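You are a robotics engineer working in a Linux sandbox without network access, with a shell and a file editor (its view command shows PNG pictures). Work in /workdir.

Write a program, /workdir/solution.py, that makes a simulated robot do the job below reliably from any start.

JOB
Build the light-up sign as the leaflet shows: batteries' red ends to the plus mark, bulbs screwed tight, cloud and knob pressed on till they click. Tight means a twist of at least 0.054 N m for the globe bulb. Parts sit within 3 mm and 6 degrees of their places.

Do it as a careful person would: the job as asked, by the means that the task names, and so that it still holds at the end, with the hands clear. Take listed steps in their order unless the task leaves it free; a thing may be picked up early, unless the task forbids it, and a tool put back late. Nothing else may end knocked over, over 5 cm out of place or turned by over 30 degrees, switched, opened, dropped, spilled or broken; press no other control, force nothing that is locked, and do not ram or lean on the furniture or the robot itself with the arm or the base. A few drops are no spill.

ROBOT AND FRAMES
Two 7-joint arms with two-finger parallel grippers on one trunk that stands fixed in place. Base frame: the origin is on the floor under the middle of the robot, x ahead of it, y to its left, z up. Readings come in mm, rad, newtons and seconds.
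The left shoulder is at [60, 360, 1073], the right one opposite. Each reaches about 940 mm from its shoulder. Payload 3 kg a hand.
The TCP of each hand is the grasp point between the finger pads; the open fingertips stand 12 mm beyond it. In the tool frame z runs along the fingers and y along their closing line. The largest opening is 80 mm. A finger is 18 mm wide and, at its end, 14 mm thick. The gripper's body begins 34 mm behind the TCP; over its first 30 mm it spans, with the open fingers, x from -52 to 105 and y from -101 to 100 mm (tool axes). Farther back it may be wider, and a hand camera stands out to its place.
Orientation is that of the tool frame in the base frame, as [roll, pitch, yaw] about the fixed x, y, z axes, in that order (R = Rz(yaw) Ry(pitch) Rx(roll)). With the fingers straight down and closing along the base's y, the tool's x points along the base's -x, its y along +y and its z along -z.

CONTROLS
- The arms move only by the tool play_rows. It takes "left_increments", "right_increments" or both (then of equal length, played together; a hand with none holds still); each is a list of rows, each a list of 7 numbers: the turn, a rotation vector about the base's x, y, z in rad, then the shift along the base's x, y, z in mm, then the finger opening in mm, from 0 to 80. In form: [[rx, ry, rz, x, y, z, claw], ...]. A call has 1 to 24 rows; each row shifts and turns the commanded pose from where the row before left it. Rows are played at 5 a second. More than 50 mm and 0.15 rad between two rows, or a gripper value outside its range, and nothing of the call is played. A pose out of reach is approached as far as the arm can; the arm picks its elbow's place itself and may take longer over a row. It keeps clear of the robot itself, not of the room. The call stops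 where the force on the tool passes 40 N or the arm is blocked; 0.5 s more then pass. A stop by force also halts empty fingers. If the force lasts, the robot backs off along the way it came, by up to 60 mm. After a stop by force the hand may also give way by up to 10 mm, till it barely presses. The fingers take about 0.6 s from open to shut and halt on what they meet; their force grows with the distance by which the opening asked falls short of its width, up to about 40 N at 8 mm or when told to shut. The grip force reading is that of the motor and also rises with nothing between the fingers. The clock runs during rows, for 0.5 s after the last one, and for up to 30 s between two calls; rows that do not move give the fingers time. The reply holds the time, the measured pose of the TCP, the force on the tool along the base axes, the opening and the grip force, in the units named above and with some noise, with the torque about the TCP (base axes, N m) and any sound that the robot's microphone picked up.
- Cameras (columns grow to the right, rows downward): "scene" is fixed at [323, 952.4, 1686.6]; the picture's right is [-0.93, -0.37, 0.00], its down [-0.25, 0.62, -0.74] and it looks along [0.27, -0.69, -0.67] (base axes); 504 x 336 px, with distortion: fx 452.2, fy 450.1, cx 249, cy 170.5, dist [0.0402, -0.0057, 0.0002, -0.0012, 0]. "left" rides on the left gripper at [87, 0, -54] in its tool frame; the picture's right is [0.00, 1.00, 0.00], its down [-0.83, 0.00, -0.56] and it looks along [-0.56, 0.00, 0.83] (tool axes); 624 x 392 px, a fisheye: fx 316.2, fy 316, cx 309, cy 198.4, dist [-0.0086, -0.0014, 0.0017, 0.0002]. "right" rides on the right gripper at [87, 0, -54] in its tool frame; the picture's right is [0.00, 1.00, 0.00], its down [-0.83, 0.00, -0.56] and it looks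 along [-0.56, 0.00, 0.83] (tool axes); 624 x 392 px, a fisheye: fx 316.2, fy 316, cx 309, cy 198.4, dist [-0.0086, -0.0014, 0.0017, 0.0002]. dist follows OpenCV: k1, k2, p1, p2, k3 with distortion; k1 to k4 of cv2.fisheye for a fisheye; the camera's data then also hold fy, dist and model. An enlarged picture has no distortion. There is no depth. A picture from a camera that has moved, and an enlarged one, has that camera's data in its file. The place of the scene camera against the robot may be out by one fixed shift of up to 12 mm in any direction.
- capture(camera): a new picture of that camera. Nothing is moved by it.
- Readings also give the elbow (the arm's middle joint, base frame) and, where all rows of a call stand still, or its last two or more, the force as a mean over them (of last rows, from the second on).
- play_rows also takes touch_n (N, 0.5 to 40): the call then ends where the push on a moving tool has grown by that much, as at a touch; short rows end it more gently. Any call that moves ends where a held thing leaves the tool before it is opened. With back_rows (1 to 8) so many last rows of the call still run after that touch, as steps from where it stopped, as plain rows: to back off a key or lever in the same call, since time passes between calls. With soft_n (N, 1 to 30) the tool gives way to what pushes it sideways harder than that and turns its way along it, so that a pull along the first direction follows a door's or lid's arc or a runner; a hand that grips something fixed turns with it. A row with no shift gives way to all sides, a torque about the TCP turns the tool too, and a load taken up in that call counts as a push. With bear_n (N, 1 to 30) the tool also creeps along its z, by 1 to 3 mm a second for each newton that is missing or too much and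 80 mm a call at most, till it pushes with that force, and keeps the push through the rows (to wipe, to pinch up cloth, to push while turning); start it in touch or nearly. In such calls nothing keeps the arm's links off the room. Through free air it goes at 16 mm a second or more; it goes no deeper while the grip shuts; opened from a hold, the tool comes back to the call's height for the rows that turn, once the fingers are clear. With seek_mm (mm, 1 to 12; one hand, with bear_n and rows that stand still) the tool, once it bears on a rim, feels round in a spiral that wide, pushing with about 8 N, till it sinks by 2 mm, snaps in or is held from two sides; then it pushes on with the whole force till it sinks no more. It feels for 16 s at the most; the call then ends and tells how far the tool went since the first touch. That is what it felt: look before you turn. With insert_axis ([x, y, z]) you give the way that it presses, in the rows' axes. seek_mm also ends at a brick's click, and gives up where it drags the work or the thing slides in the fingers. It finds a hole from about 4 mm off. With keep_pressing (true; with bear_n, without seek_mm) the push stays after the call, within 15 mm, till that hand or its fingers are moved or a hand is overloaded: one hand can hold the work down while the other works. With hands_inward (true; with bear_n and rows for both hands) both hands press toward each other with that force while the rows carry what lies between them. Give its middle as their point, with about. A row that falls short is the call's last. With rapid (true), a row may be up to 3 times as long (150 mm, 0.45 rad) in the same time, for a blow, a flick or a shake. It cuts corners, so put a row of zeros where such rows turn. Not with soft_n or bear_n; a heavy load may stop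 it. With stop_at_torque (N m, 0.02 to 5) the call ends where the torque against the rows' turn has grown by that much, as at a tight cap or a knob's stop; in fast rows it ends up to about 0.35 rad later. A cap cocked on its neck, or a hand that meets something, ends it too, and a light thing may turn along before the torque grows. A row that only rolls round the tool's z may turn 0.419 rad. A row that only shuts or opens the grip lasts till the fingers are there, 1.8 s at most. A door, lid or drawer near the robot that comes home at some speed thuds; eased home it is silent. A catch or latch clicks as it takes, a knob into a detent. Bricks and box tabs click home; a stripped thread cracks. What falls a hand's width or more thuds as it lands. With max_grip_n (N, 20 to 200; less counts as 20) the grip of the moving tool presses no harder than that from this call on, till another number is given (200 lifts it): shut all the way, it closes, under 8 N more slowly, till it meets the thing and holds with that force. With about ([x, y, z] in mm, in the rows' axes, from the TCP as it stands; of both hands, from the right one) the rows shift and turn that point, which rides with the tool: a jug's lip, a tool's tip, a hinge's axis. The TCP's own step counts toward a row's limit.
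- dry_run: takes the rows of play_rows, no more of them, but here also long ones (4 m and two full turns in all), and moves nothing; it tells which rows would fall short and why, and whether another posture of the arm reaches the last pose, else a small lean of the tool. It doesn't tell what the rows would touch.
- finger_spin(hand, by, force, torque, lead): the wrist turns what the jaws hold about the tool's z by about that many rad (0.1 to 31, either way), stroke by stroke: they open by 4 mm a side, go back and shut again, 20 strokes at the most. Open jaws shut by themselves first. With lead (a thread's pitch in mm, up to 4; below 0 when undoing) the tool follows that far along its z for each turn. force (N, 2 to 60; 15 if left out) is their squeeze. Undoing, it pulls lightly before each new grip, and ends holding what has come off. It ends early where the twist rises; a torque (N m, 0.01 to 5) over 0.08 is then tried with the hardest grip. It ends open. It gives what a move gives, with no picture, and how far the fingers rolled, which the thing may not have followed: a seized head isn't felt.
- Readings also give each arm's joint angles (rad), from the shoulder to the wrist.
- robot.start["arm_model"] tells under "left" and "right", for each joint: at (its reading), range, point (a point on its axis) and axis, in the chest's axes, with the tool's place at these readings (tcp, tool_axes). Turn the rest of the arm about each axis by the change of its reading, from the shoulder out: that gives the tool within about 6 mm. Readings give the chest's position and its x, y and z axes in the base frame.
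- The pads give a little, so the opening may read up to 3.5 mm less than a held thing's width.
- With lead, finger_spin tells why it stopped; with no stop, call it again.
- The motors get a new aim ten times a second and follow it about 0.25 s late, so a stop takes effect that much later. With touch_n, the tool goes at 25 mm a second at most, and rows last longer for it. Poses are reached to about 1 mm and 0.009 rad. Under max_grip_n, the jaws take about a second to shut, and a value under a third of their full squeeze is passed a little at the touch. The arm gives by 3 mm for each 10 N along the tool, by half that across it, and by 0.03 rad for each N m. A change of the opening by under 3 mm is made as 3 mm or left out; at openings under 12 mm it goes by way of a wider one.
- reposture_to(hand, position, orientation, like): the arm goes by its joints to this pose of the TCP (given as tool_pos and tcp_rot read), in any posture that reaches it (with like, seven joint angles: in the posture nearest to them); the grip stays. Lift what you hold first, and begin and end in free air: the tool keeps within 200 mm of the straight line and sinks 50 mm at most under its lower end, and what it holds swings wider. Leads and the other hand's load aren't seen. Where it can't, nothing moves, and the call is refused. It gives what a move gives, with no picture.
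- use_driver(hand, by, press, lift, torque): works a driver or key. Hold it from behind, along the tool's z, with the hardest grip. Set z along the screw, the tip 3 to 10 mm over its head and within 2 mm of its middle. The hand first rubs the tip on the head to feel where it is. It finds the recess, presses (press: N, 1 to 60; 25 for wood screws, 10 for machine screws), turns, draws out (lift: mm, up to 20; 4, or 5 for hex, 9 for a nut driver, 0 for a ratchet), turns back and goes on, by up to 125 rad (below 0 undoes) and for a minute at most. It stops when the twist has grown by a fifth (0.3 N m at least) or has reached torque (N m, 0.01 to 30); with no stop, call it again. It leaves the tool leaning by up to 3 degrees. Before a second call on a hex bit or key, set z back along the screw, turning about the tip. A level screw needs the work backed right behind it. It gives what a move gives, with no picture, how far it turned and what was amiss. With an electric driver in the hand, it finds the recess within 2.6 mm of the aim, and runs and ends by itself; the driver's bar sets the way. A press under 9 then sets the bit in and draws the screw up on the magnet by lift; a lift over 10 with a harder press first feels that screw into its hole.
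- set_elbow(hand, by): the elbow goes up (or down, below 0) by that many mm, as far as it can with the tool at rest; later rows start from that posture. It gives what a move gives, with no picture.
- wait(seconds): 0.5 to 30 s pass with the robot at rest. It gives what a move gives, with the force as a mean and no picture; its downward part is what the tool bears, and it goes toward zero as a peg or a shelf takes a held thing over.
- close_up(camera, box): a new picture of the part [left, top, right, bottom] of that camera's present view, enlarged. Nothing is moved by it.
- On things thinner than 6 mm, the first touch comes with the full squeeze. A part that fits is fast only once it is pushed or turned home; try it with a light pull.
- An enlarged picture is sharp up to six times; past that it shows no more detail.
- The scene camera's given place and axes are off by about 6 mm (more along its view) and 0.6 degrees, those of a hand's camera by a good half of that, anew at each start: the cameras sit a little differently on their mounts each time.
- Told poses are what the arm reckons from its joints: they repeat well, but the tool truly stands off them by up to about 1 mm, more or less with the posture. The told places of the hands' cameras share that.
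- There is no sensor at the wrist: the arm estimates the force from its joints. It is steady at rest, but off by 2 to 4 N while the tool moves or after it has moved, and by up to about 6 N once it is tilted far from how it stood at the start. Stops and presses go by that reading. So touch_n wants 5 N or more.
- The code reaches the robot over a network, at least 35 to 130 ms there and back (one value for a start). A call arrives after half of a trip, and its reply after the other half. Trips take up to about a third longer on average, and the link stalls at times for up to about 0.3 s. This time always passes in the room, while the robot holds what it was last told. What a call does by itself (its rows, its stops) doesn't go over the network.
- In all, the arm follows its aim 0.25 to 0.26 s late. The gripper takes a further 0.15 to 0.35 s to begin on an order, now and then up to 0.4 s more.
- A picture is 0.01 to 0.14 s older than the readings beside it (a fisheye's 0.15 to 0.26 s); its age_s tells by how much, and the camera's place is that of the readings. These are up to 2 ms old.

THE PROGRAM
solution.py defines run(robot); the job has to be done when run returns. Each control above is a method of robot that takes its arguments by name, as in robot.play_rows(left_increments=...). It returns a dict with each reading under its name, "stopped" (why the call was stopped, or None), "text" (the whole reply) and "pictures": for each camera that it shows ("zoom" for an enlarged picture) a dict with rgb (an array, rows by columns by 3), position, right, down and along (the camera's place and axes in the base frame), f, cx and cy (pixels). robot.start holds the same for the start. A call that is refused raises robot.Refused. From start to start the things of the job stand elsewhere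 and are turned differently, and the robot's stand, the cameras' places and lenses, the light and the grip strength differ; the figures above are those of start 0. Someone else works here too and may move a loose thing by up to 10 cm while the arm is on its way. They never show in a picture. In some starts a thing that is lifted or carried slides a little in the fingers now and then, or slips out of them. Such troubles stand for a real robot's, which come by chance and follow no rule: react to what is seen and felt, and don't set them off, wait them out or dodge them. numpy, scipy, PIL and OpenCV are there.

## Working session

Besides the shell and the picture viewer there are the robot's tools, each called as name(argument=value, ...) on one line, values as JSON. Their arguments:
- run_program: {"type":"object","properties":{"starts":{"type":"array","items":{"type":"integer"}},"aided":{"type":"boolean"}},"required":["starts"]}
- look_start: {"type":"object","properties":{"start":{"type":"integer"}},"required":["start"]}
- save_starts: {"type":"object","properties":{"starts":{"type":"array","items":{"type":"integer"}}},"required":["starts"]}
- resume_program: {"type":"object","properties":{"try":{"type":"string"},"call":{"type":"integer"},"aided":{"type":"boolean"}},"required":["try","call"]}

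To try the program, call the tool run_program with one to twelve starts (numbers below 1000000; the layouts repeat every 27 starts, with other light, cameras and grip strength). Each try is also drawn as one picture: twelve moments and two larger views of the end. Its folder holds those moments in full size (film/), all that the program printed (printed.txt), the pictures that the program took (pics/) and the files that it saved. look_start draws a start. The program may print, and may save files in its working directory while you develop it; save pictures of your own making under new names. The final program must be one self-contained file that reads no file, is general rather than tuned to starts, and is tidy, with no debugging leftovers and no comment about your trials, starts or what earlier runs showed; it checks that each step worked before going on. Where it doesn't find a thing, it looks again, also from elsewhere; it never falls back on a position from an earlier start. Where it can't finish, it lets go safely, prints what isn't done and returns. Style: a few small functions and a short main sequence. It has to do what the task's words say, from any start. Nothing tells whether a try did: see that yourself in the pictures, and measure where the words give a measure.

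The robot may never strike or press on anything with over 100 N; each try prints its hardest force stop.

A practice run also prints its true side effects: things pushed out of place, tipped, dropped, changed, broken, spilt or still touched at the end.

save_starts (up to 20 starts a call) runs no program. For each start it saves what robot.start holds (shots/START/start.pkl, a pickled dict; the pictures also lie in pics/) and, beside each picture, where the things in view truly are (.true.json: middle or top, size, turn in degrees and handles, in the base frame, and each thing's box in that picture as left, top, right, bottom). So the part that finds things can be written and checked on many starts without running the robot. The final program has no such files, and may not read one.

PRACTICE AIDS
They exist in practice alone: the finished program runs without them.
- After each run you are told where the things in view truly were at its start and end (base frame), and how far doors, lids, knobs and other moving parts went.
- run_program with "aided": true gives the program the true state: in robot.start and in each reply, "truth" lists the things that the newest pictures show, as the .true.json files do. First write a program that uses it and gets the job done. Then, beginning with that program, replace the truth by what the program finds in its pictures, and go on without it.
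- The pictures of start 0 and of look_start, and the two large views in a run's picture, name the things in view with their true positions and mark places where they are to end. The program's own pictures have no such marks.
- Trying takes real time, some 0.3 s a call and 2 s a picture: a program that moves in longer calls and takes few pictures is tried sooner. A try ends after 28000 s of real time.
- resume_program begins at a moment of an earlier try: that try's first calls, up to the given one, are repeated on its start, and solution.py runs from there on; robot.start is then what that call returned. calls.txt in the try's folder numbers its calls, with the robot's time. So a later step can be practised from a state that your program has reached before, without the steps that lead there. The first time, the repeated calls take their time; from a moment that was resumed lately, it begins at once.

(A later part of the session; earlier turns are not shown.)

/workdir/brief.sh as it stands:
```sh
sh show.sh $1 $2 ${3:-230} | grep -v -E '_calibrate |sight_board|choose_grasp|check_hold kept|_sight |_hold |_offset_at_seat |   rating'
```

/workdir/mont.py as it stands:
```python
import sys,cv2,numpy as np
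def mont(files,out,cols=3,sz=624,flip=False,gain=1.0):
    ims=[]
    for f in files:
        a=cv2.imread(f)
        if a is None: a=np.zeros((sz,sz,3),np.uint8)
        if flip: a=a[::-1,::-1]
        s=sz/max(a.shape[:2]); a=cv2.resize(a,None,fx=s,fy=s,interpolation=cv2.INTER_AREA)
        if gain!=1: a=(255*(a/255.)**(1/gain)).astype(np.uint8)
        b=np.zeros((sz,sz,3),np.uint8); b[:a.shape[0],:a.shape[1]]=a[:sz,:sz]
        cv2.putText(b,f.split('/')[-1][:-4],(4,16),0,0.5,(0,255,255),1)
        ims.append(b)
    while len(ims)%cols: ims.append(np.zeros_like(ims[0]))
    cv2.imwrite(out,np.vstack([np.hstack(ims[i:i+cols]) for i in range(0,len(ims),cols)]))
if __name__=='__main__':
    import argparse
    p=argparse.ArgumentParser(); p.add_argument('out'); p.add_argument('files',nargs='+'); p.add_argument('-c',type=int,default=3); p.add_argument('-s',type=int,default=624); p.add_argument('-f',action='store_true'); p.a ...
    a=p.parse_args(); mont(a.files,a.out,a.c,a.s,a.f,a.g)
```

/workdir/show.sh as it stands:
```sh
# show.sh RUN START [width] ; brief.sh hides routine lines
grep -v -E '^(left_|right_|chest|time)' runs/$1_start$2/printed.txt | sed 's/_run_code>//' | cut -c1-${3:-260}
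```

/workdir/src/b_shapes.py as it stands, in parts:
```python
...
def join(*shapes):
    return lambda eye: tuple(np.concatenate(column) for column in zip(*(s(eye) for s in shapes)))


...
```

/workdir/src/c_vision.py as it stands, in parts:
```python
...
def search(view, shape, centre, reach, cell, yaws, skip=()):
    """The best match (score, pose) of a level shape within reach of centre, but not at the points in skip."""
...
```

```bash
cd /workdir && sh brief.sh 014 39 | head -150; ls runs/014_start39 | head -20
```

```text
7.0 survey board(807 80 -94) holder(746 -112 89) rest(594 114 110) star(789 379 11) cloud(634 227 -98) moon(652 306 -92) knob(583 10 -0) battery(614 122 -69) [7.5s]
30.3 calibrate (array([ 2.27,  0.18, -3.  ,  0.14, -0.38, -0.  ]), np.float64(740.6774530899362)) [0.8s]
36.6 survey board(805 78 -94) holder(743 -114 89) rest(592 114 110) star(788 379 11) cloud(632 227 -98) moon(650 306 -91) knob(580 9 0) battery(612 122 -70) [5.5s]
43.9 survey board(805 78 -94) holder(743 -114 89) rest(592 114 110) star(787 378 11) cloud(632 227 -98) moon(650 306 -91) knob(580 9 0) battery(612 122 -70) [1.0s]
43.9 best_stand board (805.0 77.6 740.7 | 0.0 0.0 -93.9) -> (799.0 77.6 740.7 | 0.0 0.0 -93.9) cost 0.0 [0.1s]
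64.4 survey board(799 78 -94) holder(743 -114 89) rest(592 114 110) star(788 379 11) cloud(632 227 -98) moon(650 306 -91) knob(581 9 0) battery(612 122 -70) [0.9s]
74.5 pick battery hold (0.8 0.3 -10.4 | 0.0 -0.2 -0.1) op 8.8 [0.5s]
91.9 insert battery at (0.2 0.0 6.8 | 0.4 1.4 -0.2) [0.4s]
95.1 offset_at_seat 0.47 [0.3s]
   102.7 fit_part>press (758.0 -6.4 780.8 | 0.2 -0.3 -94.0) F[-2.4  0.5 12.6] op 0.0: heard: snap
102.7 press z 12.1 F [-2.4, 0.5, 12.6] [0.0s]
109.5 survey board(799 78 -94) holder(743 -114 89) rest(592 114 110) star(788 379 11) cloud(632 227 -98) moon(650 306 -91) knob(581 9 0) battery(572 107 -70) [1.8s]
121.4 pick battery hold (0.5 0.1 -9.2 | -0.0 -0.2 -0.1) op 8.8 [0.5s]
134.9 insert battery at (0.3 0.7 6.5 | 0.5 0.5 0.1) [0.4s]
138.1 offset_at_seat 1.11 [0.3s]
   145.7 fit_part>press (736.6 -5.5 781.1 | 0.1 -0.0 -93.4) F[-3.   1.2 11.4] op 0.0: heard: snap
145.7 press z 12.4 F [-3.0, 1.2, 11.4] [0.0s]
151.0 survey board(800 78 -94) holder(743 -114 89) rest(592 114 109) star(788 378 11) cloud(632 227 -98) moon(650 306 -91) knob(580 9 0) [0.7s]
162.5 pick cloud hold (3.5 0.9 -16.1 | 0.2 -0.1 -0.3) op 50.1 [0.5s]
174.5 insert cloud at (0.1 0.2 1.4 | 0.5 -0.2 -0.4) [0.4s]
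177.4 offset_at_seat 0.93 [0.2s]
   188.8 fit_part>press (747.6 -5.8 796.9 | 0.2 -0.0 -93.8) F[-1.9  0.6 23.9] op 0.0: heard: snap
188.8 press z 11.9 F [-1.9, 0.6, 23.9] [0.0s]
194.0 survey board(801 77 -93) holder(743 -114 89) rest(592 114 110) star(788 379 11) moon(650 306 -92) knob(581 9 0) [0.7s]
196.5 survey board(801 77 -93) holder(743 -114 89) rest(592 114 110) star(788 378 11) moon(650 306 -91) knob(581 9 0) [0.6s]
196.5 best_stand board (800.7 77.3 740.7 | 0.0 0.0 -93.4) -> (740.7 107.3 740.7 | 0.0 0.0 -103.4) cost 0.0 [0.1s]
218.8 survey board(741 106 -104) holder(743 -114 89) rest(592 114 110) star(788 378 11) moon(650 306 -91) knob(580 9 0) [0.6s]
228.4 pick moon hold (0.4 -13.8 -16.9 | 0.0 -0.2 -90.3) op 22.9 [0.4s]
243.6 insert moon at (0.0 0.1 0.3 | -0.6 0.1 -0.5) [0.3s]
246.7 offset_at_seat 0.45 [0.2s]
251.5 survey board(741 106 -104) holder(743 -114 89) rest(592 114 110) star(788 378 11) knob(581 9 -0) [0.5s]
261.8 pick star hold (0.1 0.4 -22.5 | 0.1 0.2 90.2) op 24.1 [0.3s]
   263.9 insert>travel>move (789.0 379.0 845.1 | 0.2 -0.1 -79.2) F[-0.4 -2.  -0.2] op 0.0: stopped in row 6 (left hand): the held thing left the tool; the commanded pose is now the measured one
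trouble: the star slipped out of the fingers
270.0 survey board(741 107 -104) holder(743 -114 89) rest(592 114 110) star(790 381 11) knob(580 9 -0) [0.5s]
280.7 pick star hold (0.8 -0.0 -22.5 | -0.0 -0.1 90.2) op 24.1 [0.3s]
297.3 insert star at (-0.1 -0.8 -0.1 | -0.2 -0.1 -0.1) [0.3s]
300.4 offset_at_seat 0.45 [0.2s]
303.4 survey board(741 106 -104) holder(743 -114 89) rest(592 114 110) knob(580 9 -1) [0.4s]
305.5 survey board(741 106 -104) holder(743 -114 89) rest(592 114 110) knob(581 9 -1) [0.4s]
305.5 best_stand board (741.2 106.4 740.7 | 0.0 0.0 -103.7) -> (735.2 116.4 740.7 | 0.0 0.0 -103.7) cost 0.0 [0.2s]
327.8 survey board(735 113 -105) holder(743 -114 89) rest(592 114 109) knob(581 9 -0) [0.5s]
336.5 pick bulb hold (0.5 -0.2 -3.1 | 0.0 0.2 165.1) op 23.0 [0.3s]
352.2 insert bulb at (0.1 0.4 4.2 | -0.8 0.4 0.0) [0.3s]
355.2 offset_at_seat 0.07 [0.2s]
   435.7 fit_part>screw (794.8 162.3 789.4 | -1.1 -0.4 -109.9) F[ 0.7 -1.   0.5] op 37.4: fingers rolled: 15.289 / strokes: 7 / stopped: the twist at the wrist rose to the torque asked for
   448.8 fit_part>screw (795.0 162.6 789.4 | -0.9 -0.3 -122.1) F[-0.2 -0.4 -1.3] op 36.4: fingers rolled: 0.035 / strokes: 2 / stopped: the twist at the wrist rose to the torque asked for
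451.9 offset_at_seat 0.03 [0.2s]
456.7 survey board(735 114 -105) holder(743 -114 89) rest(592 114 110) knob(581 9 -1) [0.4s]
465.7 pick bulb hold (-0.7 -0.0 -3.3 | -0.3 -0.2 164.9) op 23.0 [0.3s]
482.1 insert bulb at (-0.2 0.6 4.5 | -0.2 0.3 0.2) [0.3s]
485.1 offset_at_seat 0.02 [0.3s]
   564.8 fit_part>screw (771.7 217.3 790.0 | -0.0 1.0 -105.4) F[ 0.2 -0.9 -0.5] op 37.3: fingers rolled: 15.289 / strokes: 7 / stopped: the twist at the wrist rose to the torque asked for
   578.0 fit_part>screw (771.7 217.6 790.1 | -0.1 1.1 -119.0) F[-1.3  0.4 -0.4] op 37.3: fingers rolled: 0.035 / strokes: 2 / stopped: the twist at the wrist rose to the torque asked for
580.9 offset_at_seat 0.04 [0.2s]
585.9 survey board(734 114 -104) holder(743 -114 89) rest(592 114 109) knob(580 9 -1) [0.3s]
588.0 survey board(735 114 -104) holder(743 -114 89) rest(592 114 109) knob(580 9 -1) [0.3s]
588.0 best_stand bulb holder (743.3 -113.9 740.7 | 0.0 0.0 88.6) -> (623.3 -113.9 740.7 | 0.0 0.0 108.6) cost 8.7 [0.2s]
626.5 survey board(735 114 -104) holder(624 -114 108) rest(593 114 109) knob(581 10 -1) [3.3s]
636.7 pick bulb hold (-0.4 0.2 -4.4 | 0.3 -0.2 -165.1) op 22.8 [0.3s]
651.7 insert bulb at (-0.5 -0.4 4.4 | -0.1 1.0 -0.2) [0.3s]
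654.6 offset_at_seat 0.04 [0.3s]
   732.8 fit_part>screw (749.1 124.5 789.4 | -0.3 1.1 -107.7) F[ 0.5 -0.3 -0.6] op 37.4: fingers rolled: 14.87 / strokes: 7 / stopped: the twist at the wrist rose to the torque asked for
   746.0 fit_part>screw (749.0 124.6 789.5 | -0.3 1.2 -120.7) F[ 0.6  1.3 -0.3] op 36.4: fingers rolled: 0.035 / strokes: 2 / stopped: the twist at the wrist rose to the torque asked for
748.9 offset_at_seat 0.07 [0.2s]
753.8 survey board(735 114 -104) holder(622 -114 108) rest(592 114 110) knob(581 9 -1) [1.7s]
757.1 survey board(735 114 -104) holder(622 -115 108) rest(592 114 109) knob(580 9 -1) [1.9s]
757.1 best_stand board (735.1 114.0 740.7 | 0.0 0.0 -104.3) -> (735.1 114.0 740.7 | 0.0 0.0 -104.3) cost 0.0 [0.1s]
767.8 pick bulb hold (0.1 0.1 -3.8 | -0.1 0.0 -164.8) op 23.0 [0.3s]
   782.3 insert>feel>move (714.1 213.3 794.1 | -0.1 -0.4 -59.6) F[ 0.1 -0.4 -0.2] op 23.0: stopped in row 10 (left hand): TOUCH
783.7 insert bulb at (0.0 0.3 4.5 | 0.1 0.4 -0.0) [0.3s]
786.6 offset_at_seat 0.07 [0.2s]
   862.2 fit_part>screw (713.4 213.7 787.9 | -1.1 0.5 -107.1) F[ 0.  -0.2  0.2] op 37.3: fingers rolled: 15.027 / strokes: 7 / stopped: the twist at the wrist rose to the torque asked for
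   875.3 fit_part>screw (713.5 213.7 787.8 | -1.2 0.6 -121.3) F[ 1.1 -1.1  1.6] op 36.3: fingers rolled: 0.209 / strokes: 2 / stopped: the twist at the wrist rose to the torque asked for
878.3 offset_at_seat 0.14 [0.2s]
883.2 survey board(735 114 -104) holder(622 -114 108) rest(592 114 110) knob(581 9 -1) [1.9s]
886.7 survey board(735 114 -104) holder(622 -114 109) rest(592 114 109) knob(580 9 -1) [1.9s]
886.7 best_stand bulb holder (622.2 -114.4 740.7 | 0.0 0.0 108.5) -> (622.2 -114.4 740.7 | 0.0 0.0 108.5) cost 8.2 [0.1s]
899.2 pick bulb hold (-0.4 -0.1 -3.9 | 9.7 2.6 -104.7) op 23.0 [0.3s]
912.0 insert bulb at (0.4 0.0 4.0 | 0.1 1.5 -0.2) [0.3s]
915.0 offset_at_seat 0.09 [0.2s]
   994.5 fit_part>screw (697.5 156.2 788.3 | -1.0 -0.1 -108.7) F[-1.   0.4 -0.1] op 36.4: fingers rolled: 15.464 / strokes: 7 / stopped: the twist at the wrist rose to the torque asked for
   1007.5 fit_part>screw (697.3 156.0 788.2 | -0.9 -0.0 -120.8) F[-1.   0.7 -0.9] op 36.4: fingers rolled: 0.035 / strokes: 2 / stopped: the twist at the wrist rose to the torque asked for
1010.5 offset_at_seat 0.16 [0.2s]
1015.5 survey board(734 115 -104) holder(622 -114 109) rest(592 114 109) knob(580 9 -1) [1.7s]
1025.7 pick knob hold (-0.7 0.0 -18.2 | 0.1 0.0 44.9) op 22.8 [0.3s]
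   1037.3 insert>feel>move (758.8 -7.7 786.3 | 0.5 -0.9 -58.8) F[0.4 0.9 0.2] op 22.8: stopped in row 9 (left hand): TOUCH
   1039.1 insert>feel>move (758.8 -7.6 786.2 | 0.5 -0.9 -58.8) F[0.7 1.2 0.3] op 22.8: stopped in row 6 (left hand): TOUCH
   1042.1 fit_part>insert (758.5 -7.4 777.3 | 0.1 -1.0 -58.8) F[-1.   1.7  1.6] op 22.8: the left tool went since the first touch: [-0.5, 0.4, -8.9] / stopped in row 3 (left hand): it sank and bears again, or is held from two side
1043.3 insert knob at (-0.5 0.1 1.0 | -0.5 -0.7 0.0) [0.3s]
1046.5 offset_at_seat 0.36 [0.2s]
   1058.7 fit_part>press (758.1 -7.6 787.1 | 0.4 -0.0 -104.0) F[-2.2  1.7 24.7] op 0.0: heard: snap
1058.7 press z 12.1 F [-2.2, 1.7, 24.7] [0.0s]
1064.2 survey board(734 114 -104) holder(623 -114 108) rest(592 114 109) [1.7s]
1067.5 survey board(733 114 -104) holder(622 -114 109) rest(592 114 110) [1.8s]
1067.5 best_stand bulb holder (622.3 -114.3 740.7 | 0.0 0.0 108.5) -> (741.8 -113.7 740.7 | 0.0 0.0 88.6) cost 0.5 [0.0s]
1101.4 survey board(734 114 -104) holder(744 -115 89) rest(592 114 109) [0.4s]
1103.4 survey board(734 114 -104) holder(744 -115 89) rest(592 114 110) [0.4s]
1105.4 survey board(733 114 -104) holder(743 -115 89) rest(592 114 109) [0.4s]
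1105.4 best_stand board (733.4 114.3 740.7 | 0.0 0.0 -103.9) -> (805.7 76.8 740.7 | 0.0 0.0 -93.2) cost 0.8 [0.0s]
1129.3 survey board(805 78 -93) holder(743 -115 89) rest(592 114 110) [0.3s]
001_survey.jpg
001_survey.pkl
002_calibrate.jpg
002_calibrate.pkl
003_calibrate.jpg
003_calibrate.pkl
004_calibrate.jpg
004_calibrate.pkl
005_calibrate.jpg
005_calibrate.pkl
006_calibrate.jpg
006_calibrate.pkl
007_survey.jpg
007_survey.pkl
008_survey.jpg
008_survey.pkl
009_slide.jpg
009_slide.pkl
010_survey.jpg
010_survey.pkl
```

```bash
cd /workdir && sh brief.sh 014 32 | tail -50
```

```text
224.0 survey board(744 112 -96) holder(802 -135 84) rest(600 111 107) star(820 340 54) moon(641 357 -104) knob(589 38 -0) [1.9s]
239.1 pick moon hold (2.0 14.0 -15.9 | -12.2 -0.1 89.1) op 23.1 [0.4s]
256.9 insert moon at (0.2 0.2 1.7 | -0.3 0.6 2.0) [0.3s]
260.2 offset_at_seat 0.73 [0.2s]
267.5 survey board(744 112 -96) holder(800 -136 84) rest(600 111 107) star(820 340 54) knob(588 38 -0) [2.0s]
278.8 pick star hold (0.2 0.2 -23.0 | 0.1 -0.2 90.4) op 24.1 [0.3s]
296.8 insert star at (1.0 -0.4 -1.1 | -0.4 -0.5 0.4) [0.3s]
300.0 offset_at_seat 0.50 [0.2s]
303.0 survey board(744 112 -96) holder(800 -136 84) rest(600 111 107) knob(587 39 -0) [1.9s]
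310.9 survey board(744 112 -96) holder(801 -135 84) rest(600 111 107) knob(588 39 -0) [1.9s]
310.9 best_stand board (744.1 112.5 740.9 | 0.0 0.0 -95.9) -> (750.1 182.5 740.9 | 0.0 0.0 -95.9) cost 0.0 [0.2s]
335.1 survey board(749 177 -96) holder(801 -135 84) rest(600 112 107) knob(587 40 -0) [1.9s]
338.6 survey board(749 177 -96) holder(800 -135 84) rest(600 111 107) knob(588 39 -0) [1.8s]
338.6 best_stand bulb holder (800.5 -135.4 740.9 | 0.0 0.0 84.4) -> (630.5 -25.4 740.9 | 0.0 0.0 84.4) cost 0.0 [0.2s]
382.6 survey board(748 177 -96) holder(665 -31 84) rest(599 111 107) knob(588 38 -0) [3.3s]
393.0 pick bulb hold (-0.4 0.3 -4.2 | 0.1 -0.2 164.8) op 22.8 [0.3s]
409.2 insert bulb at (0.4 -0.1 4.7 | -0.3 0.1 -0.1) [0.3s]
412.1 offset_at_seat 0.13 [0.2s]
   488.6 fit_part>screw (798.3 233.9 789.8 | -0.4 -0.4 -99.8) F[1.2 1.5 0.5] op 36.4: fingers rolled: 14.853 / strokes: 7 / stopped: the twist at the wrist rose to the torque asked for
   501.7 fit_part>screw (798.0 233.6 790.2 | -0.3 -0.4 -113.0) F[ 2.6  0.4 -0.1] op 36.0: fingers rolled: 0.035 / strokes: 2 / stopped: the twist at the wrist rose to the torque asked for
504.6 offset_at_seat 0.10 [0.2s]
513.8 survey board(748 177 -96) holder(665 -31 84) rest(600 111 107) knob(588 39 -0) [3.5s]
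524.3 pick bulb hold (-0.1 0.5 -3.2 | -0.1 -0.0 164.9) op 23.1 [0.3s]
538.8 insert bulb at (0.7 -1.4 5.4 | -0.2 1.1 0.3) [0.3s]
541.7 offset_at_seat 0.08 [0.3s]
   622.0 fit_part>screw (768.0 285.5 788.1 | -0.4 -0.0 -109.9) F[-0.1  0.6  0.7] op 37.4: fingers rolled: 15.307 / strokes: 7 / stopped: the twist at the wrist rose to the torque asked for
   634.4 fit_part>screw (768.0 285.5 787.7 | -0.6 0.1 -113.5) F[ 1.3  0.5 -0.3] op 36.0: fingers rolled: 0.035 / strokes: 2 / stopped: the twist at the wrist rose to the torque asked for
637.4 offset_at_seat 0.16 [0.2s]
646.4 survey board(747 178 -96) holder(665 -31 84) rest(600 112 107) knob(588 40 -0) [3.3s]
657.5 pick bulb hold (-0.9 0.3 -3.8 | 0.2 0.2 164.9) op 23.1 [0.3s]
670.4 insert bulb at (0.3 -0.3 6.5 | -0.4 0.7 -0.1) [0.3s]
673.4 offset_at_seat 0.10 [0.2s]
   751.3 fit_part>screw (758.7 190.3 788.8 | -0.2 -0.3 -101.0) F[ 1.1 -0.1  0.1] op 36.4: fingers rolled: 14.87 / strokes: 7 / stopped: the twist at the wrist rose to the torque asked for
   764.3 fit_part>screw (758.8 190.5 788.7 | -0.2 -0.3 -112.8) F[1.8 0.7 1.5] op 36.4: fingers rolled: 0.035 / strokes: 2 / stopped: the twist at the wrist rose to the torque asked for
767.4 offset_at_seat 0.06 [0.2s]
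772.0 survey board(747 177 -96) holder(628 -28 84) rest(600 112 107) knob(588 40 -0) [1.4s]
trouble: the bulb is not where it was
781.0 survey board(747 177 -96) holder(631 -29 84) rest(600 111 107) knob(588 39 -0) [1.4s]
trouble: the bulb is not where it was
789.9 survey board(747 177 -96) holder(631 -29 84) rest(600 111 107) knob(588 39 -0) [1.8s]
trouble: the bulb is not where it was
not done: bulb
803.5 survey board(747 177 -96) holder(668 -31 84) rest(600 112 107) knob(588 40 -0) [3.2s]
807.6 survey board(747 177 -96) holder(628 -28 84) rest(600 112 107) knob(588 40 -0) [1.7s]
807.6 best_stand bulb holder (628.1 -27.9 740.9 | 0.0 0.0 84.0) -> (806.4 -142.1 740.9 | 0.0 0.0 84.1) cost 31.4 [0.0s]
847.0 survey board(747 177 -96) holder(808 -146 84) rest(600 112 107) knob(588 40 -0) [1.8s]
850.4 survey board(747 177 -96) holder(808 -146 84) rest(600 111 107) knob(588 39 -0) [1.8s]
853.8 survey board(747 177 -96) holder(808 -146 84) rest(600 112 107) knob(588 40 -0) [1.8s]
853.8 best_stand board (747.1 176.9 740.9 | 0.0 0.0 -95.8) -> (783.0 67.2 740.9 | 0.0 0.0 -85.7) cost 2.1 [0.0s]
881.5 survey board(780 69 -85) holder(808 -146 84) rest(600 112 107) knob(588 40 -0) [1.8s]
```

```bash
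cd /workdir && ls runs/014_start32 | grep survey.jpg | tr '\n' ' '; ls runs/014_start32 | grep -v -E 'jpg|pkl'; ls runs/014_start32/film | head -20
```

```text
001_survey.jpg 007_survey.jpg 013_survey.jpg 019_survey.jpg 022_survey.jpg 028_survey.jpg 029_survey.jpg 030_survey.jpg 032_survey.jpg 038_survey.jpg 044_survey.jpg 045_survey.jpg 046_survey.jpg 048_survey.jpg 049_survey.jpg 050_survey.jpg 051_survey.jpg 058_survey.jpg 059_survey.jpg 066_survey.jpg 067_survey.jpg 074_survey.jpg 076_survey.jpg 078_survey.jpg 080_survey.jpg 081_survey.jpg 082_survey.jpg 083_survey.jpg 084_survey.jpg 085_survey.jpg 087_survey.jpg calls.txt
film
film.png
pics
printed.txt
solution.py
00_0s.png
01_26s.png
02_68s.png
03_90s.png
04_115s.png
05_164s.png
06_206s.png
07_287s.png
08_361s.png
09_518s.png
10_838s.png
11_888s.png
```

View /workdir/start0/pics/000_scene.png

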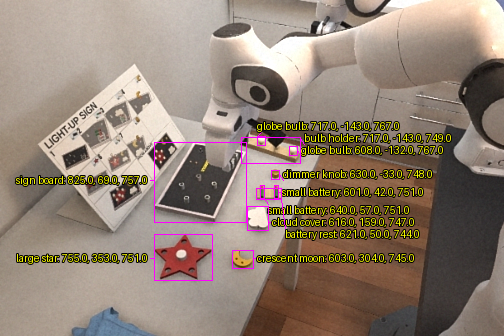

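```bash
cd /workdir && python3 mont.py /tmp/m.png runs/014_start32/001_survey.jpg runs/014_start32/048_survey.jpg runs/014_start32/049_survey.jpg runs/014_start32/074_survey.jpg -c 2 -s 780
```

```text
(no output)
```

View /tmp/m.png

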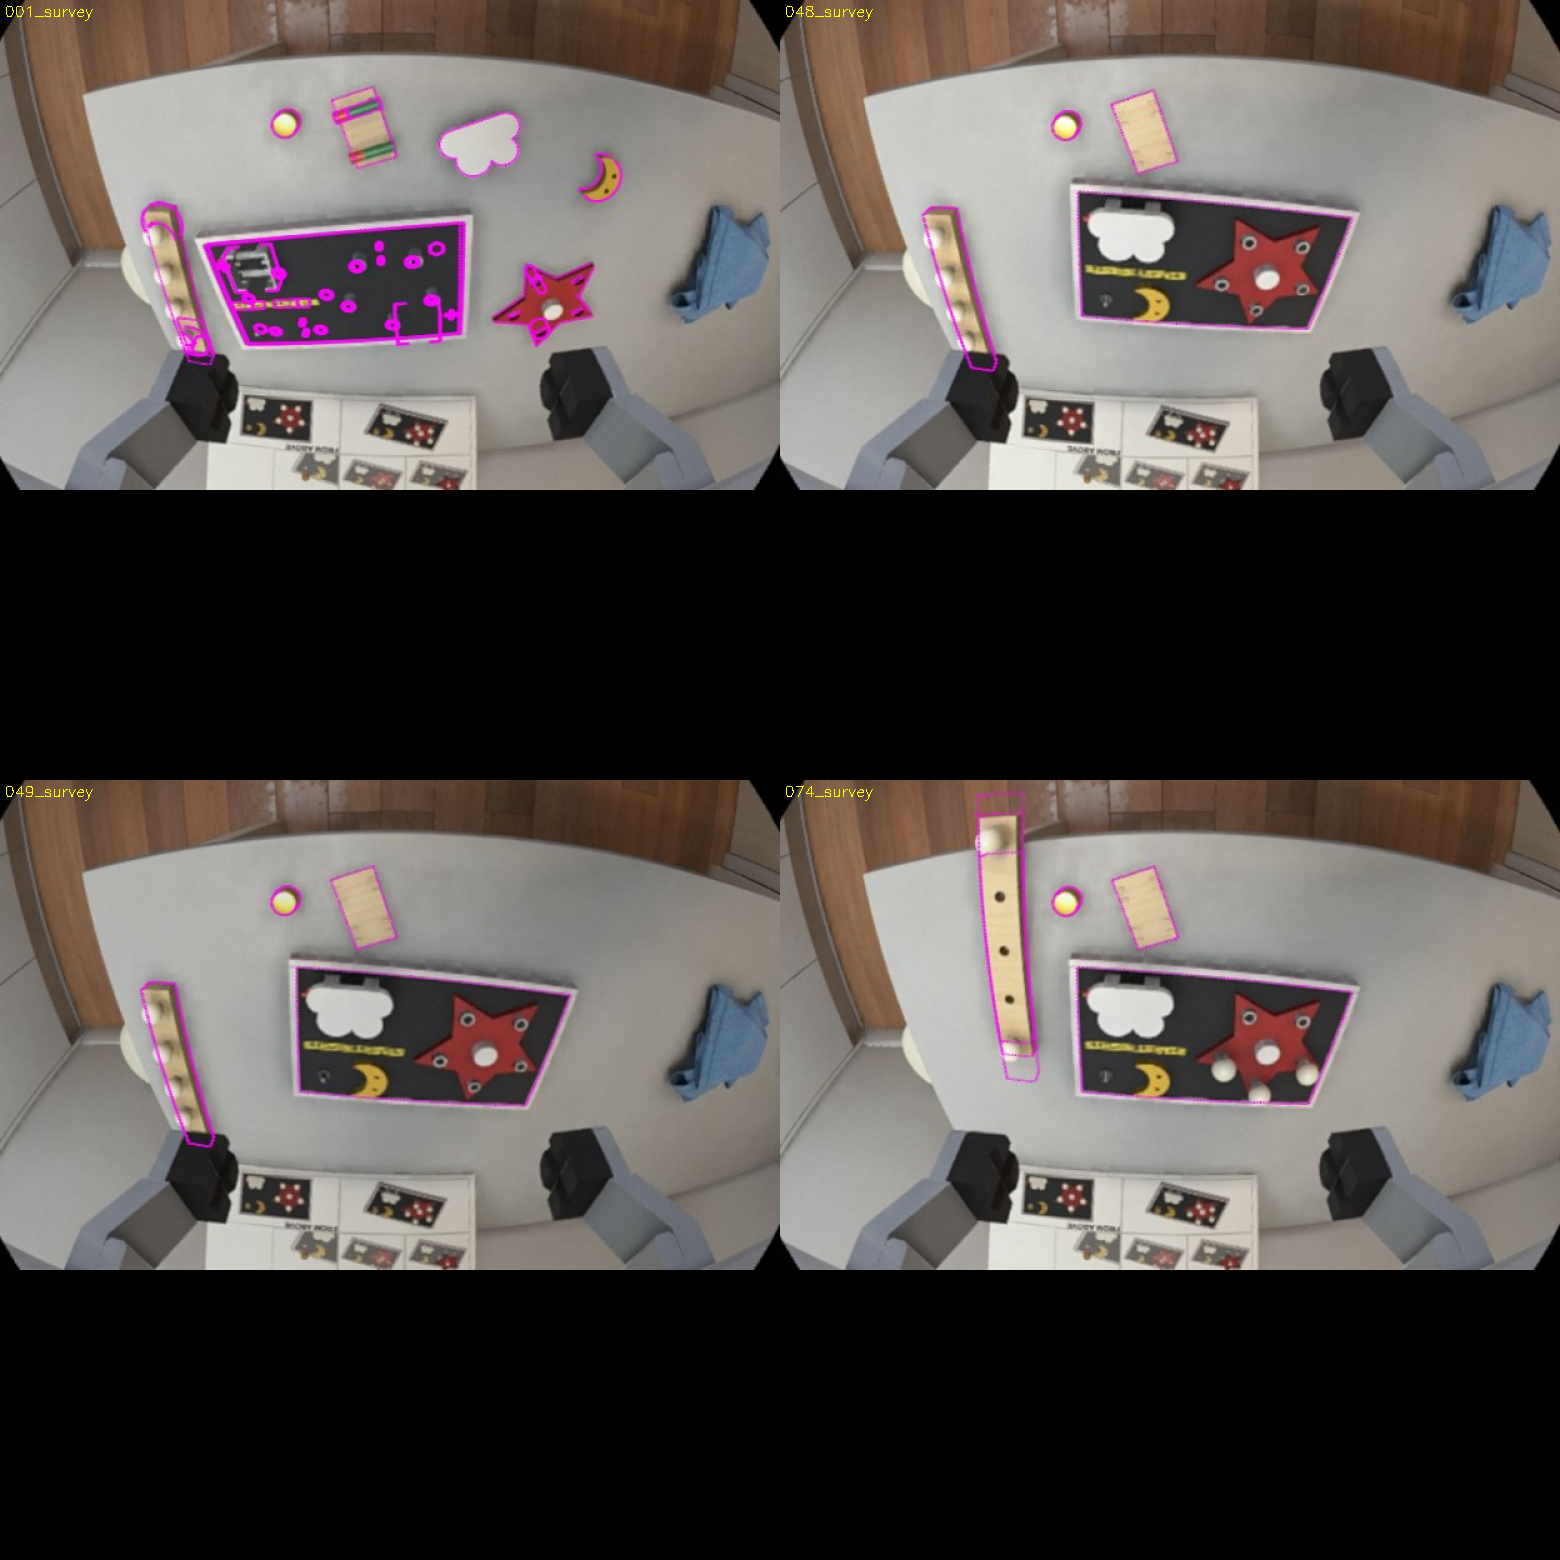

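```bash
cd /workdir && cat > /tmp/a.py <<'E'
import re,glob
for d in sorted(glob.glob('runs/014_*')):
    L=open(d+'/printed.txt').read().split('\n'); out=[]
    for i,l in enumerate(L):
        m=re.search(r'choose_grasp bulb \(([-\d.]+) ([-\d.]+) ([-\d.]+) \| ([-\d.]+) ([-\d.]+)',l)
        if m:
            for k in L[i+1:i+4]:
                n=re.search(r'_sight \S+ ([\d.]+) \(([-\d.]+) ([-\d.]+)',k)
                if n: out.append('(%.0f %.0f q%s)'%(float(n[2])-float(m[1]),float(n[3])-float(m[2]),n[1])); break
    print(d[-8:],' '.join(out))
E
python3 /tmp/a.py; grep -H -E 'SLID|left the tool|trouble|pop|thud' runs/01[234]_*/printed.txt | grep -v 'bulb is not where' | sed 's/runs.//; s/.printed.txt//; s/_run_code>//' | cut -c1-200
```

```text
4_start1 (0 0 q0.82) (0 0 q0.82) (0 0 q0.82) (2 -0 q0.81) (2 0 q0.82) (3 -0 q0.80)
_start10 (13 2 q0.82) (2 2 q0.82) (-8 0 q0.82) (-7 1 q0.77) (4 2 q0.84)
_start13 (2 1 q0.89) (2 2 q0.92) (1 3 q0.90) (2 3 q0.90) (1 3 q0.89)
_start27 (1 1 q0.79) (0 1 q0.82) (1 2 q0.80) (1 1 q0.77) (0 2 q0.83)
_start30 (-0 0 q0.85) (1 -0 q0.82) (2 -0 q0.83) (1 -1 q0.82) (-18 -0 q0.94)
_start32 (21 -3 q0.84) (21 -2 q0.81) (22 -2 q0.86) (19 11 q0.16) (17 12 q0.00) (22 11 q0.00)
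_start36 (-0 0 q0.81) (-0 -0 q0.77) (1 -0 q0.83) (1 0 q0.90) (1 -0 q0.87)
_start39 (1 1 q0.86) (1 1 q0.88) (0 1 q0.85) (2 1 q0.82) (2 1 q0.90)
4_start4 (0 1 q0.76) (0 1 q0.83) (0 1 q0.82)
4_start6 (1 1 q0.78) (0 2 q0.86) (0 1 q0.78)
4_start7 (0 1 q0.77) (1 1 q0.80) (0 2 q0.77)
4_start8 (2 2 q0.85) (2 3 q0.81) (2 3 q0.78) (2 3 q0.84)
012_start2:212.9 check_hold SLID (0.1 1.0 -3.4 | 0.7 -0.1 1.8) [0.1s]
012_start2:247.6 check_hold SLID (-0.6 0.5 -0.1 | 0.4 0.4 -0.3) [0.1s]
012_start2:336.8 check_hold SLID (0.6 -0.0 0.8 | 2.1 -5.7 -0.0) [0.1s]
012_start2:464.0 check_hold SLID (0.8 -0.2 0.5 | 2.0 -6.0 -0.0) [0.1s]
012_start2:588.6 check_hold SLID (0.5 0.5 0.8 | 1.9 -6.6 -0.0) [0.1s]
012_start2:725.7 check_hold SLID (1.3 0.3 0.7 | 1.8 -5.9 -0.0) [0.1s]
012_start2:852.3 check_hold SLID (1.6 0.3 1.1 | 1.9 -5.7 0.0) [0.1s]
013_start0:282.5 check_hold SLID (0.0 0.2 -1.5 | 0.1 -0.1 0.2) [0.1s]
013_start0:   312.8 bring_seats>slide>grip (711.0 27.8 786.9 | 0.0 -0.0 -85.0) F[-0.6  0.7  1.9] op 50.1: heard: pop
013_start0:trouble: the bulb holder is not where it was
013_start0:trouble: the bulb holder is not where it was
013_start0:trouble: the bulb holder is not where it was
013_start11:   220.3 slide>feel>move (713.2 20.1 789.1 | 0.1 -0.1 -85.6) F[ 3.  -2.4 -0.7] op 50.2: heard: pop
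013_start12:261.0 check_hold SLID (-0.6 0.2 -0.3 | 0.1 -0.0 0.0) [0.1s]
013_start12:353.4 check_hold SLID (0.4 0.2 -5.3 | 0.2 -0.4 0.0) [0.1s]
013_start12:trouble: the bulb does not sit in its place
013_start12:   950.0 slide>feel>move (750.5 1.9 788.0 | -0.3 0.2 -94.0) F[-2.8  3.2  2.9] op 50.2: heard: pop
013_start3:85.9 check_hold SLID (1.8 0.3 -1.0 | 0.0 -1.2 -0.4) [0.1s]
013_start3:trouble: the cloud is not well in the fingers
013_start3:   254.3 slide>feel>move (682.2 22.1 791.7 | 0.4 -0.4 -94.2) F[ 2.6 -2.9  4. ] op 49.9: heard: pop
013_start3:324.4 check_hold SLID (-0.6 0.3 -1.2 | -0.1 0.0 -0.4) [0.1s]
013_start3:trouble: the board is not in the fingers
013_start3:trouble: the board is not in the fingers
013_start3:trouble: the board is not in the fingers
013_start3:trouble: the bulb holder is not where it was
013_start3:trouble: the bulb holder is not where it was
013_start3:trouble: the bulb holder is not where it was
013_start3:trouble: the board is not back in its place
013_start3:trouble: the board is not back in its place
013_start3:trouble: the board is not back in its place
013_start5:56.7 check_hold SLID (2.1 -0.0 -1.2 | 0.0 -1.3 0.0) [0.1s]
013_start5:231.6 check_hold SLID (-0.4 1.8 -1.3 | 0.2 0.3 0.3) [0.1s]
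013_start5:   1102.9 slide_back>slide>grip (690.6 106.2 786.7 | -0.4 -0.2 -85.7) F[ 0.6 -1.   0. ] op 49.9: heard: pop
013_start9:54.4 check_hold SLID (1.9 0.0 -1.0 | 0.2 -1.0 -0.1) [0.1s]
013_start9:267.7 check_hold SLID (0.2 0.2 -0.7 | -0.1 -0.1 -0.2) [0.1s]
013_start9:trouble: the knob is not well in the fingers
014_start13:trouble: the sockets are not in sight
014_start32:   139.4 insert>travel>move (610.0 225.8 844.4 | 0.2 -0.1 -68.5) F[ 0.5  1.7 -0.8] op 4.1: stopped in row 6 (left hand): the held thing left the tool; the commanded pose is now the measure
014_start32:trouble: the cloud slipped out of the fingers
014_start32:661.9 check_hold SLID (0.0 -0.1 -3.1 | -0.1 0.8 0.0) [0.1s]
014_start36:   262.6 insert>travel>move (804.5 316.9 819.6 | -0.0 0.1 -61.6) F[-0.6  1.   1.1] op 0.0: stopped in row 5 (left hand): the held thing left the tool; the commanded pose is now the measure
014_start36:trouble: the star slipped out of the fingers
014_start36:783.5 check_hold SLID (0.0 0.1 -3.3 | -0.1 0.6 0.0) [0.1s]
014_start39:   263.9 insert>travel>move (789.0 379.0 845.1 | 0.2 -0.1 -79.2) F[-0.4 -2.  -0.2] op 0.0: stopped in row 6 (left hand): the held thing left the tool; the commanded pose is now the measure
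014_start39:trouble: the star slipped out of the fingers
014_start7:   163.5 insert>travel>move (613.5 189.0 821.1 | -0.1 0.1 -71.1) F[ 0.8 -1.1  1.4] op 21.3: stopped in row 5 (left hand): the held thing left the tool; the commanded pose is now the measure
014_start7:trouble: the cloud slipped out of the fingers
```

```bash
cd /workdir && grep -n -E ' 26[0-5]\.| 25[89]\.' runs/014_start39/calls.txt | cut -c1-250 | head; head -5 runs/014_start39/calls.txt | cut -c1-200; du -sh runs; df -h . | tail -1; nproc
```

```text
169:169 259.7 s play_rows
170:170 260.4 s play_rows
171:171 261.8 s play_rows
172:172 261.9 s close_up
173:173 263.9 s play_rows
174:174 265.7 s play_rows
1 2.8 s play_rows
2 4.3 s play_rows
3 6.1 s play_rows
4 7.0 s play_rows
5 7.0 s capture
1.8G	runs
/dev/vda        252G  3.3G   78G   4% /
2
```

```bash
cd /workdir && for s in 10 30; do sh show.sh 014 $s | grep -E 'survey|ratings|best_stand bulb|_sight fit_part>pick|_sight pick' | sed -E 's/board\([^)]*\) //; s/rest.*//' | tail -32 | cut -c1-120 | grep -v ratings; done
```

```text
300.1 best_stand bulb holder (795.5 -142.3 740.0 | 0.0 0.0 97.3) -> (645.5 -22.3 740.0 | 0.0 0.0 97.3) cost 0.0 [0.2s]
342.8 survey holder(633 -24 97) 
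473.5 survey holder(643 -23 97) 
482.1 survey holder(643 -23 97) 
614.4 survey holder(653 -22 97) 
741.0 survey holder(652 -22 97) 
863.3 survey holder(653 -22 97) 
866.6 survey holder(642 -23 97) 
866.6 best_stand bulb holder (641.9 -23.4 740.0 | 0.0 0.0 97.2) -> (641.9 -23.4 740.0 | 0.0 0.0 97.2) cost 0.0 [0.1s]
995.8 survey holder(641 -23 97) 
1045.3 survey holder(644 -23 97) 
1047.4 survey holder(644 -23 97) 
1047.4 best_stand bulb holder (643.9 -23.0 740.0 | 0.0 0.0 97.2) -> (794.2 -142.7 740.0 | 0.0 0.0 97.2) cost 0.4 [0.0s]
1083.2 survey holder(796 -144 97) 
1085.2 survey holder(796 -144 97) 
1087.2 survey holder(796 -144 97) 
1113.1 survey holder(796 -144 97) 
475.2 survey holder(745 -142 93) 
475.2 best_stand bulb holder (745.0 -142.4 740.2 | 0.0 0.0 93.0) -> (625.0 -52.4 740.2 | 0.0 0.0 93.0) cost 0.0 [0.2s]
512.8 survey holder(623 -51 93) 
644.3 survey holder(623 -52 93) 
776.0 survey holder(623 -51 93) 
903.6 survey holder(631 -52 93) 
906.7 survey holder(630 -52 93) 
906.7 best_stand bulb holder (629.8 -51.6 740.2 | 0.0 0.0 92.6) -> (629.8 -41.6 740.2 | 0.0 0.0 92.6) cost 0.0 [0.1s]
939.3 survey holder(643 -40 93) 
1068.2 survey holder(626 -41 93) 
1108.7 survey holder(624 -41 93) 
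1112.1 survey holder(624 -41 93) 
1112.1 best_stand bulb holder (624.1 -41.4 740.2 | 0.0 0.0 92.8) -> (744.3 -141.0 740.2 | 0.0 0.0 93.0) cost 0.6 [0.0s]
1145.5 survey holder(747 -139 93) 
1147.4 survey holder(747 -139 93) 
1149.4 survey holder(746 -139 93) 
1181.0 survey holder(747 -139 93) 
```

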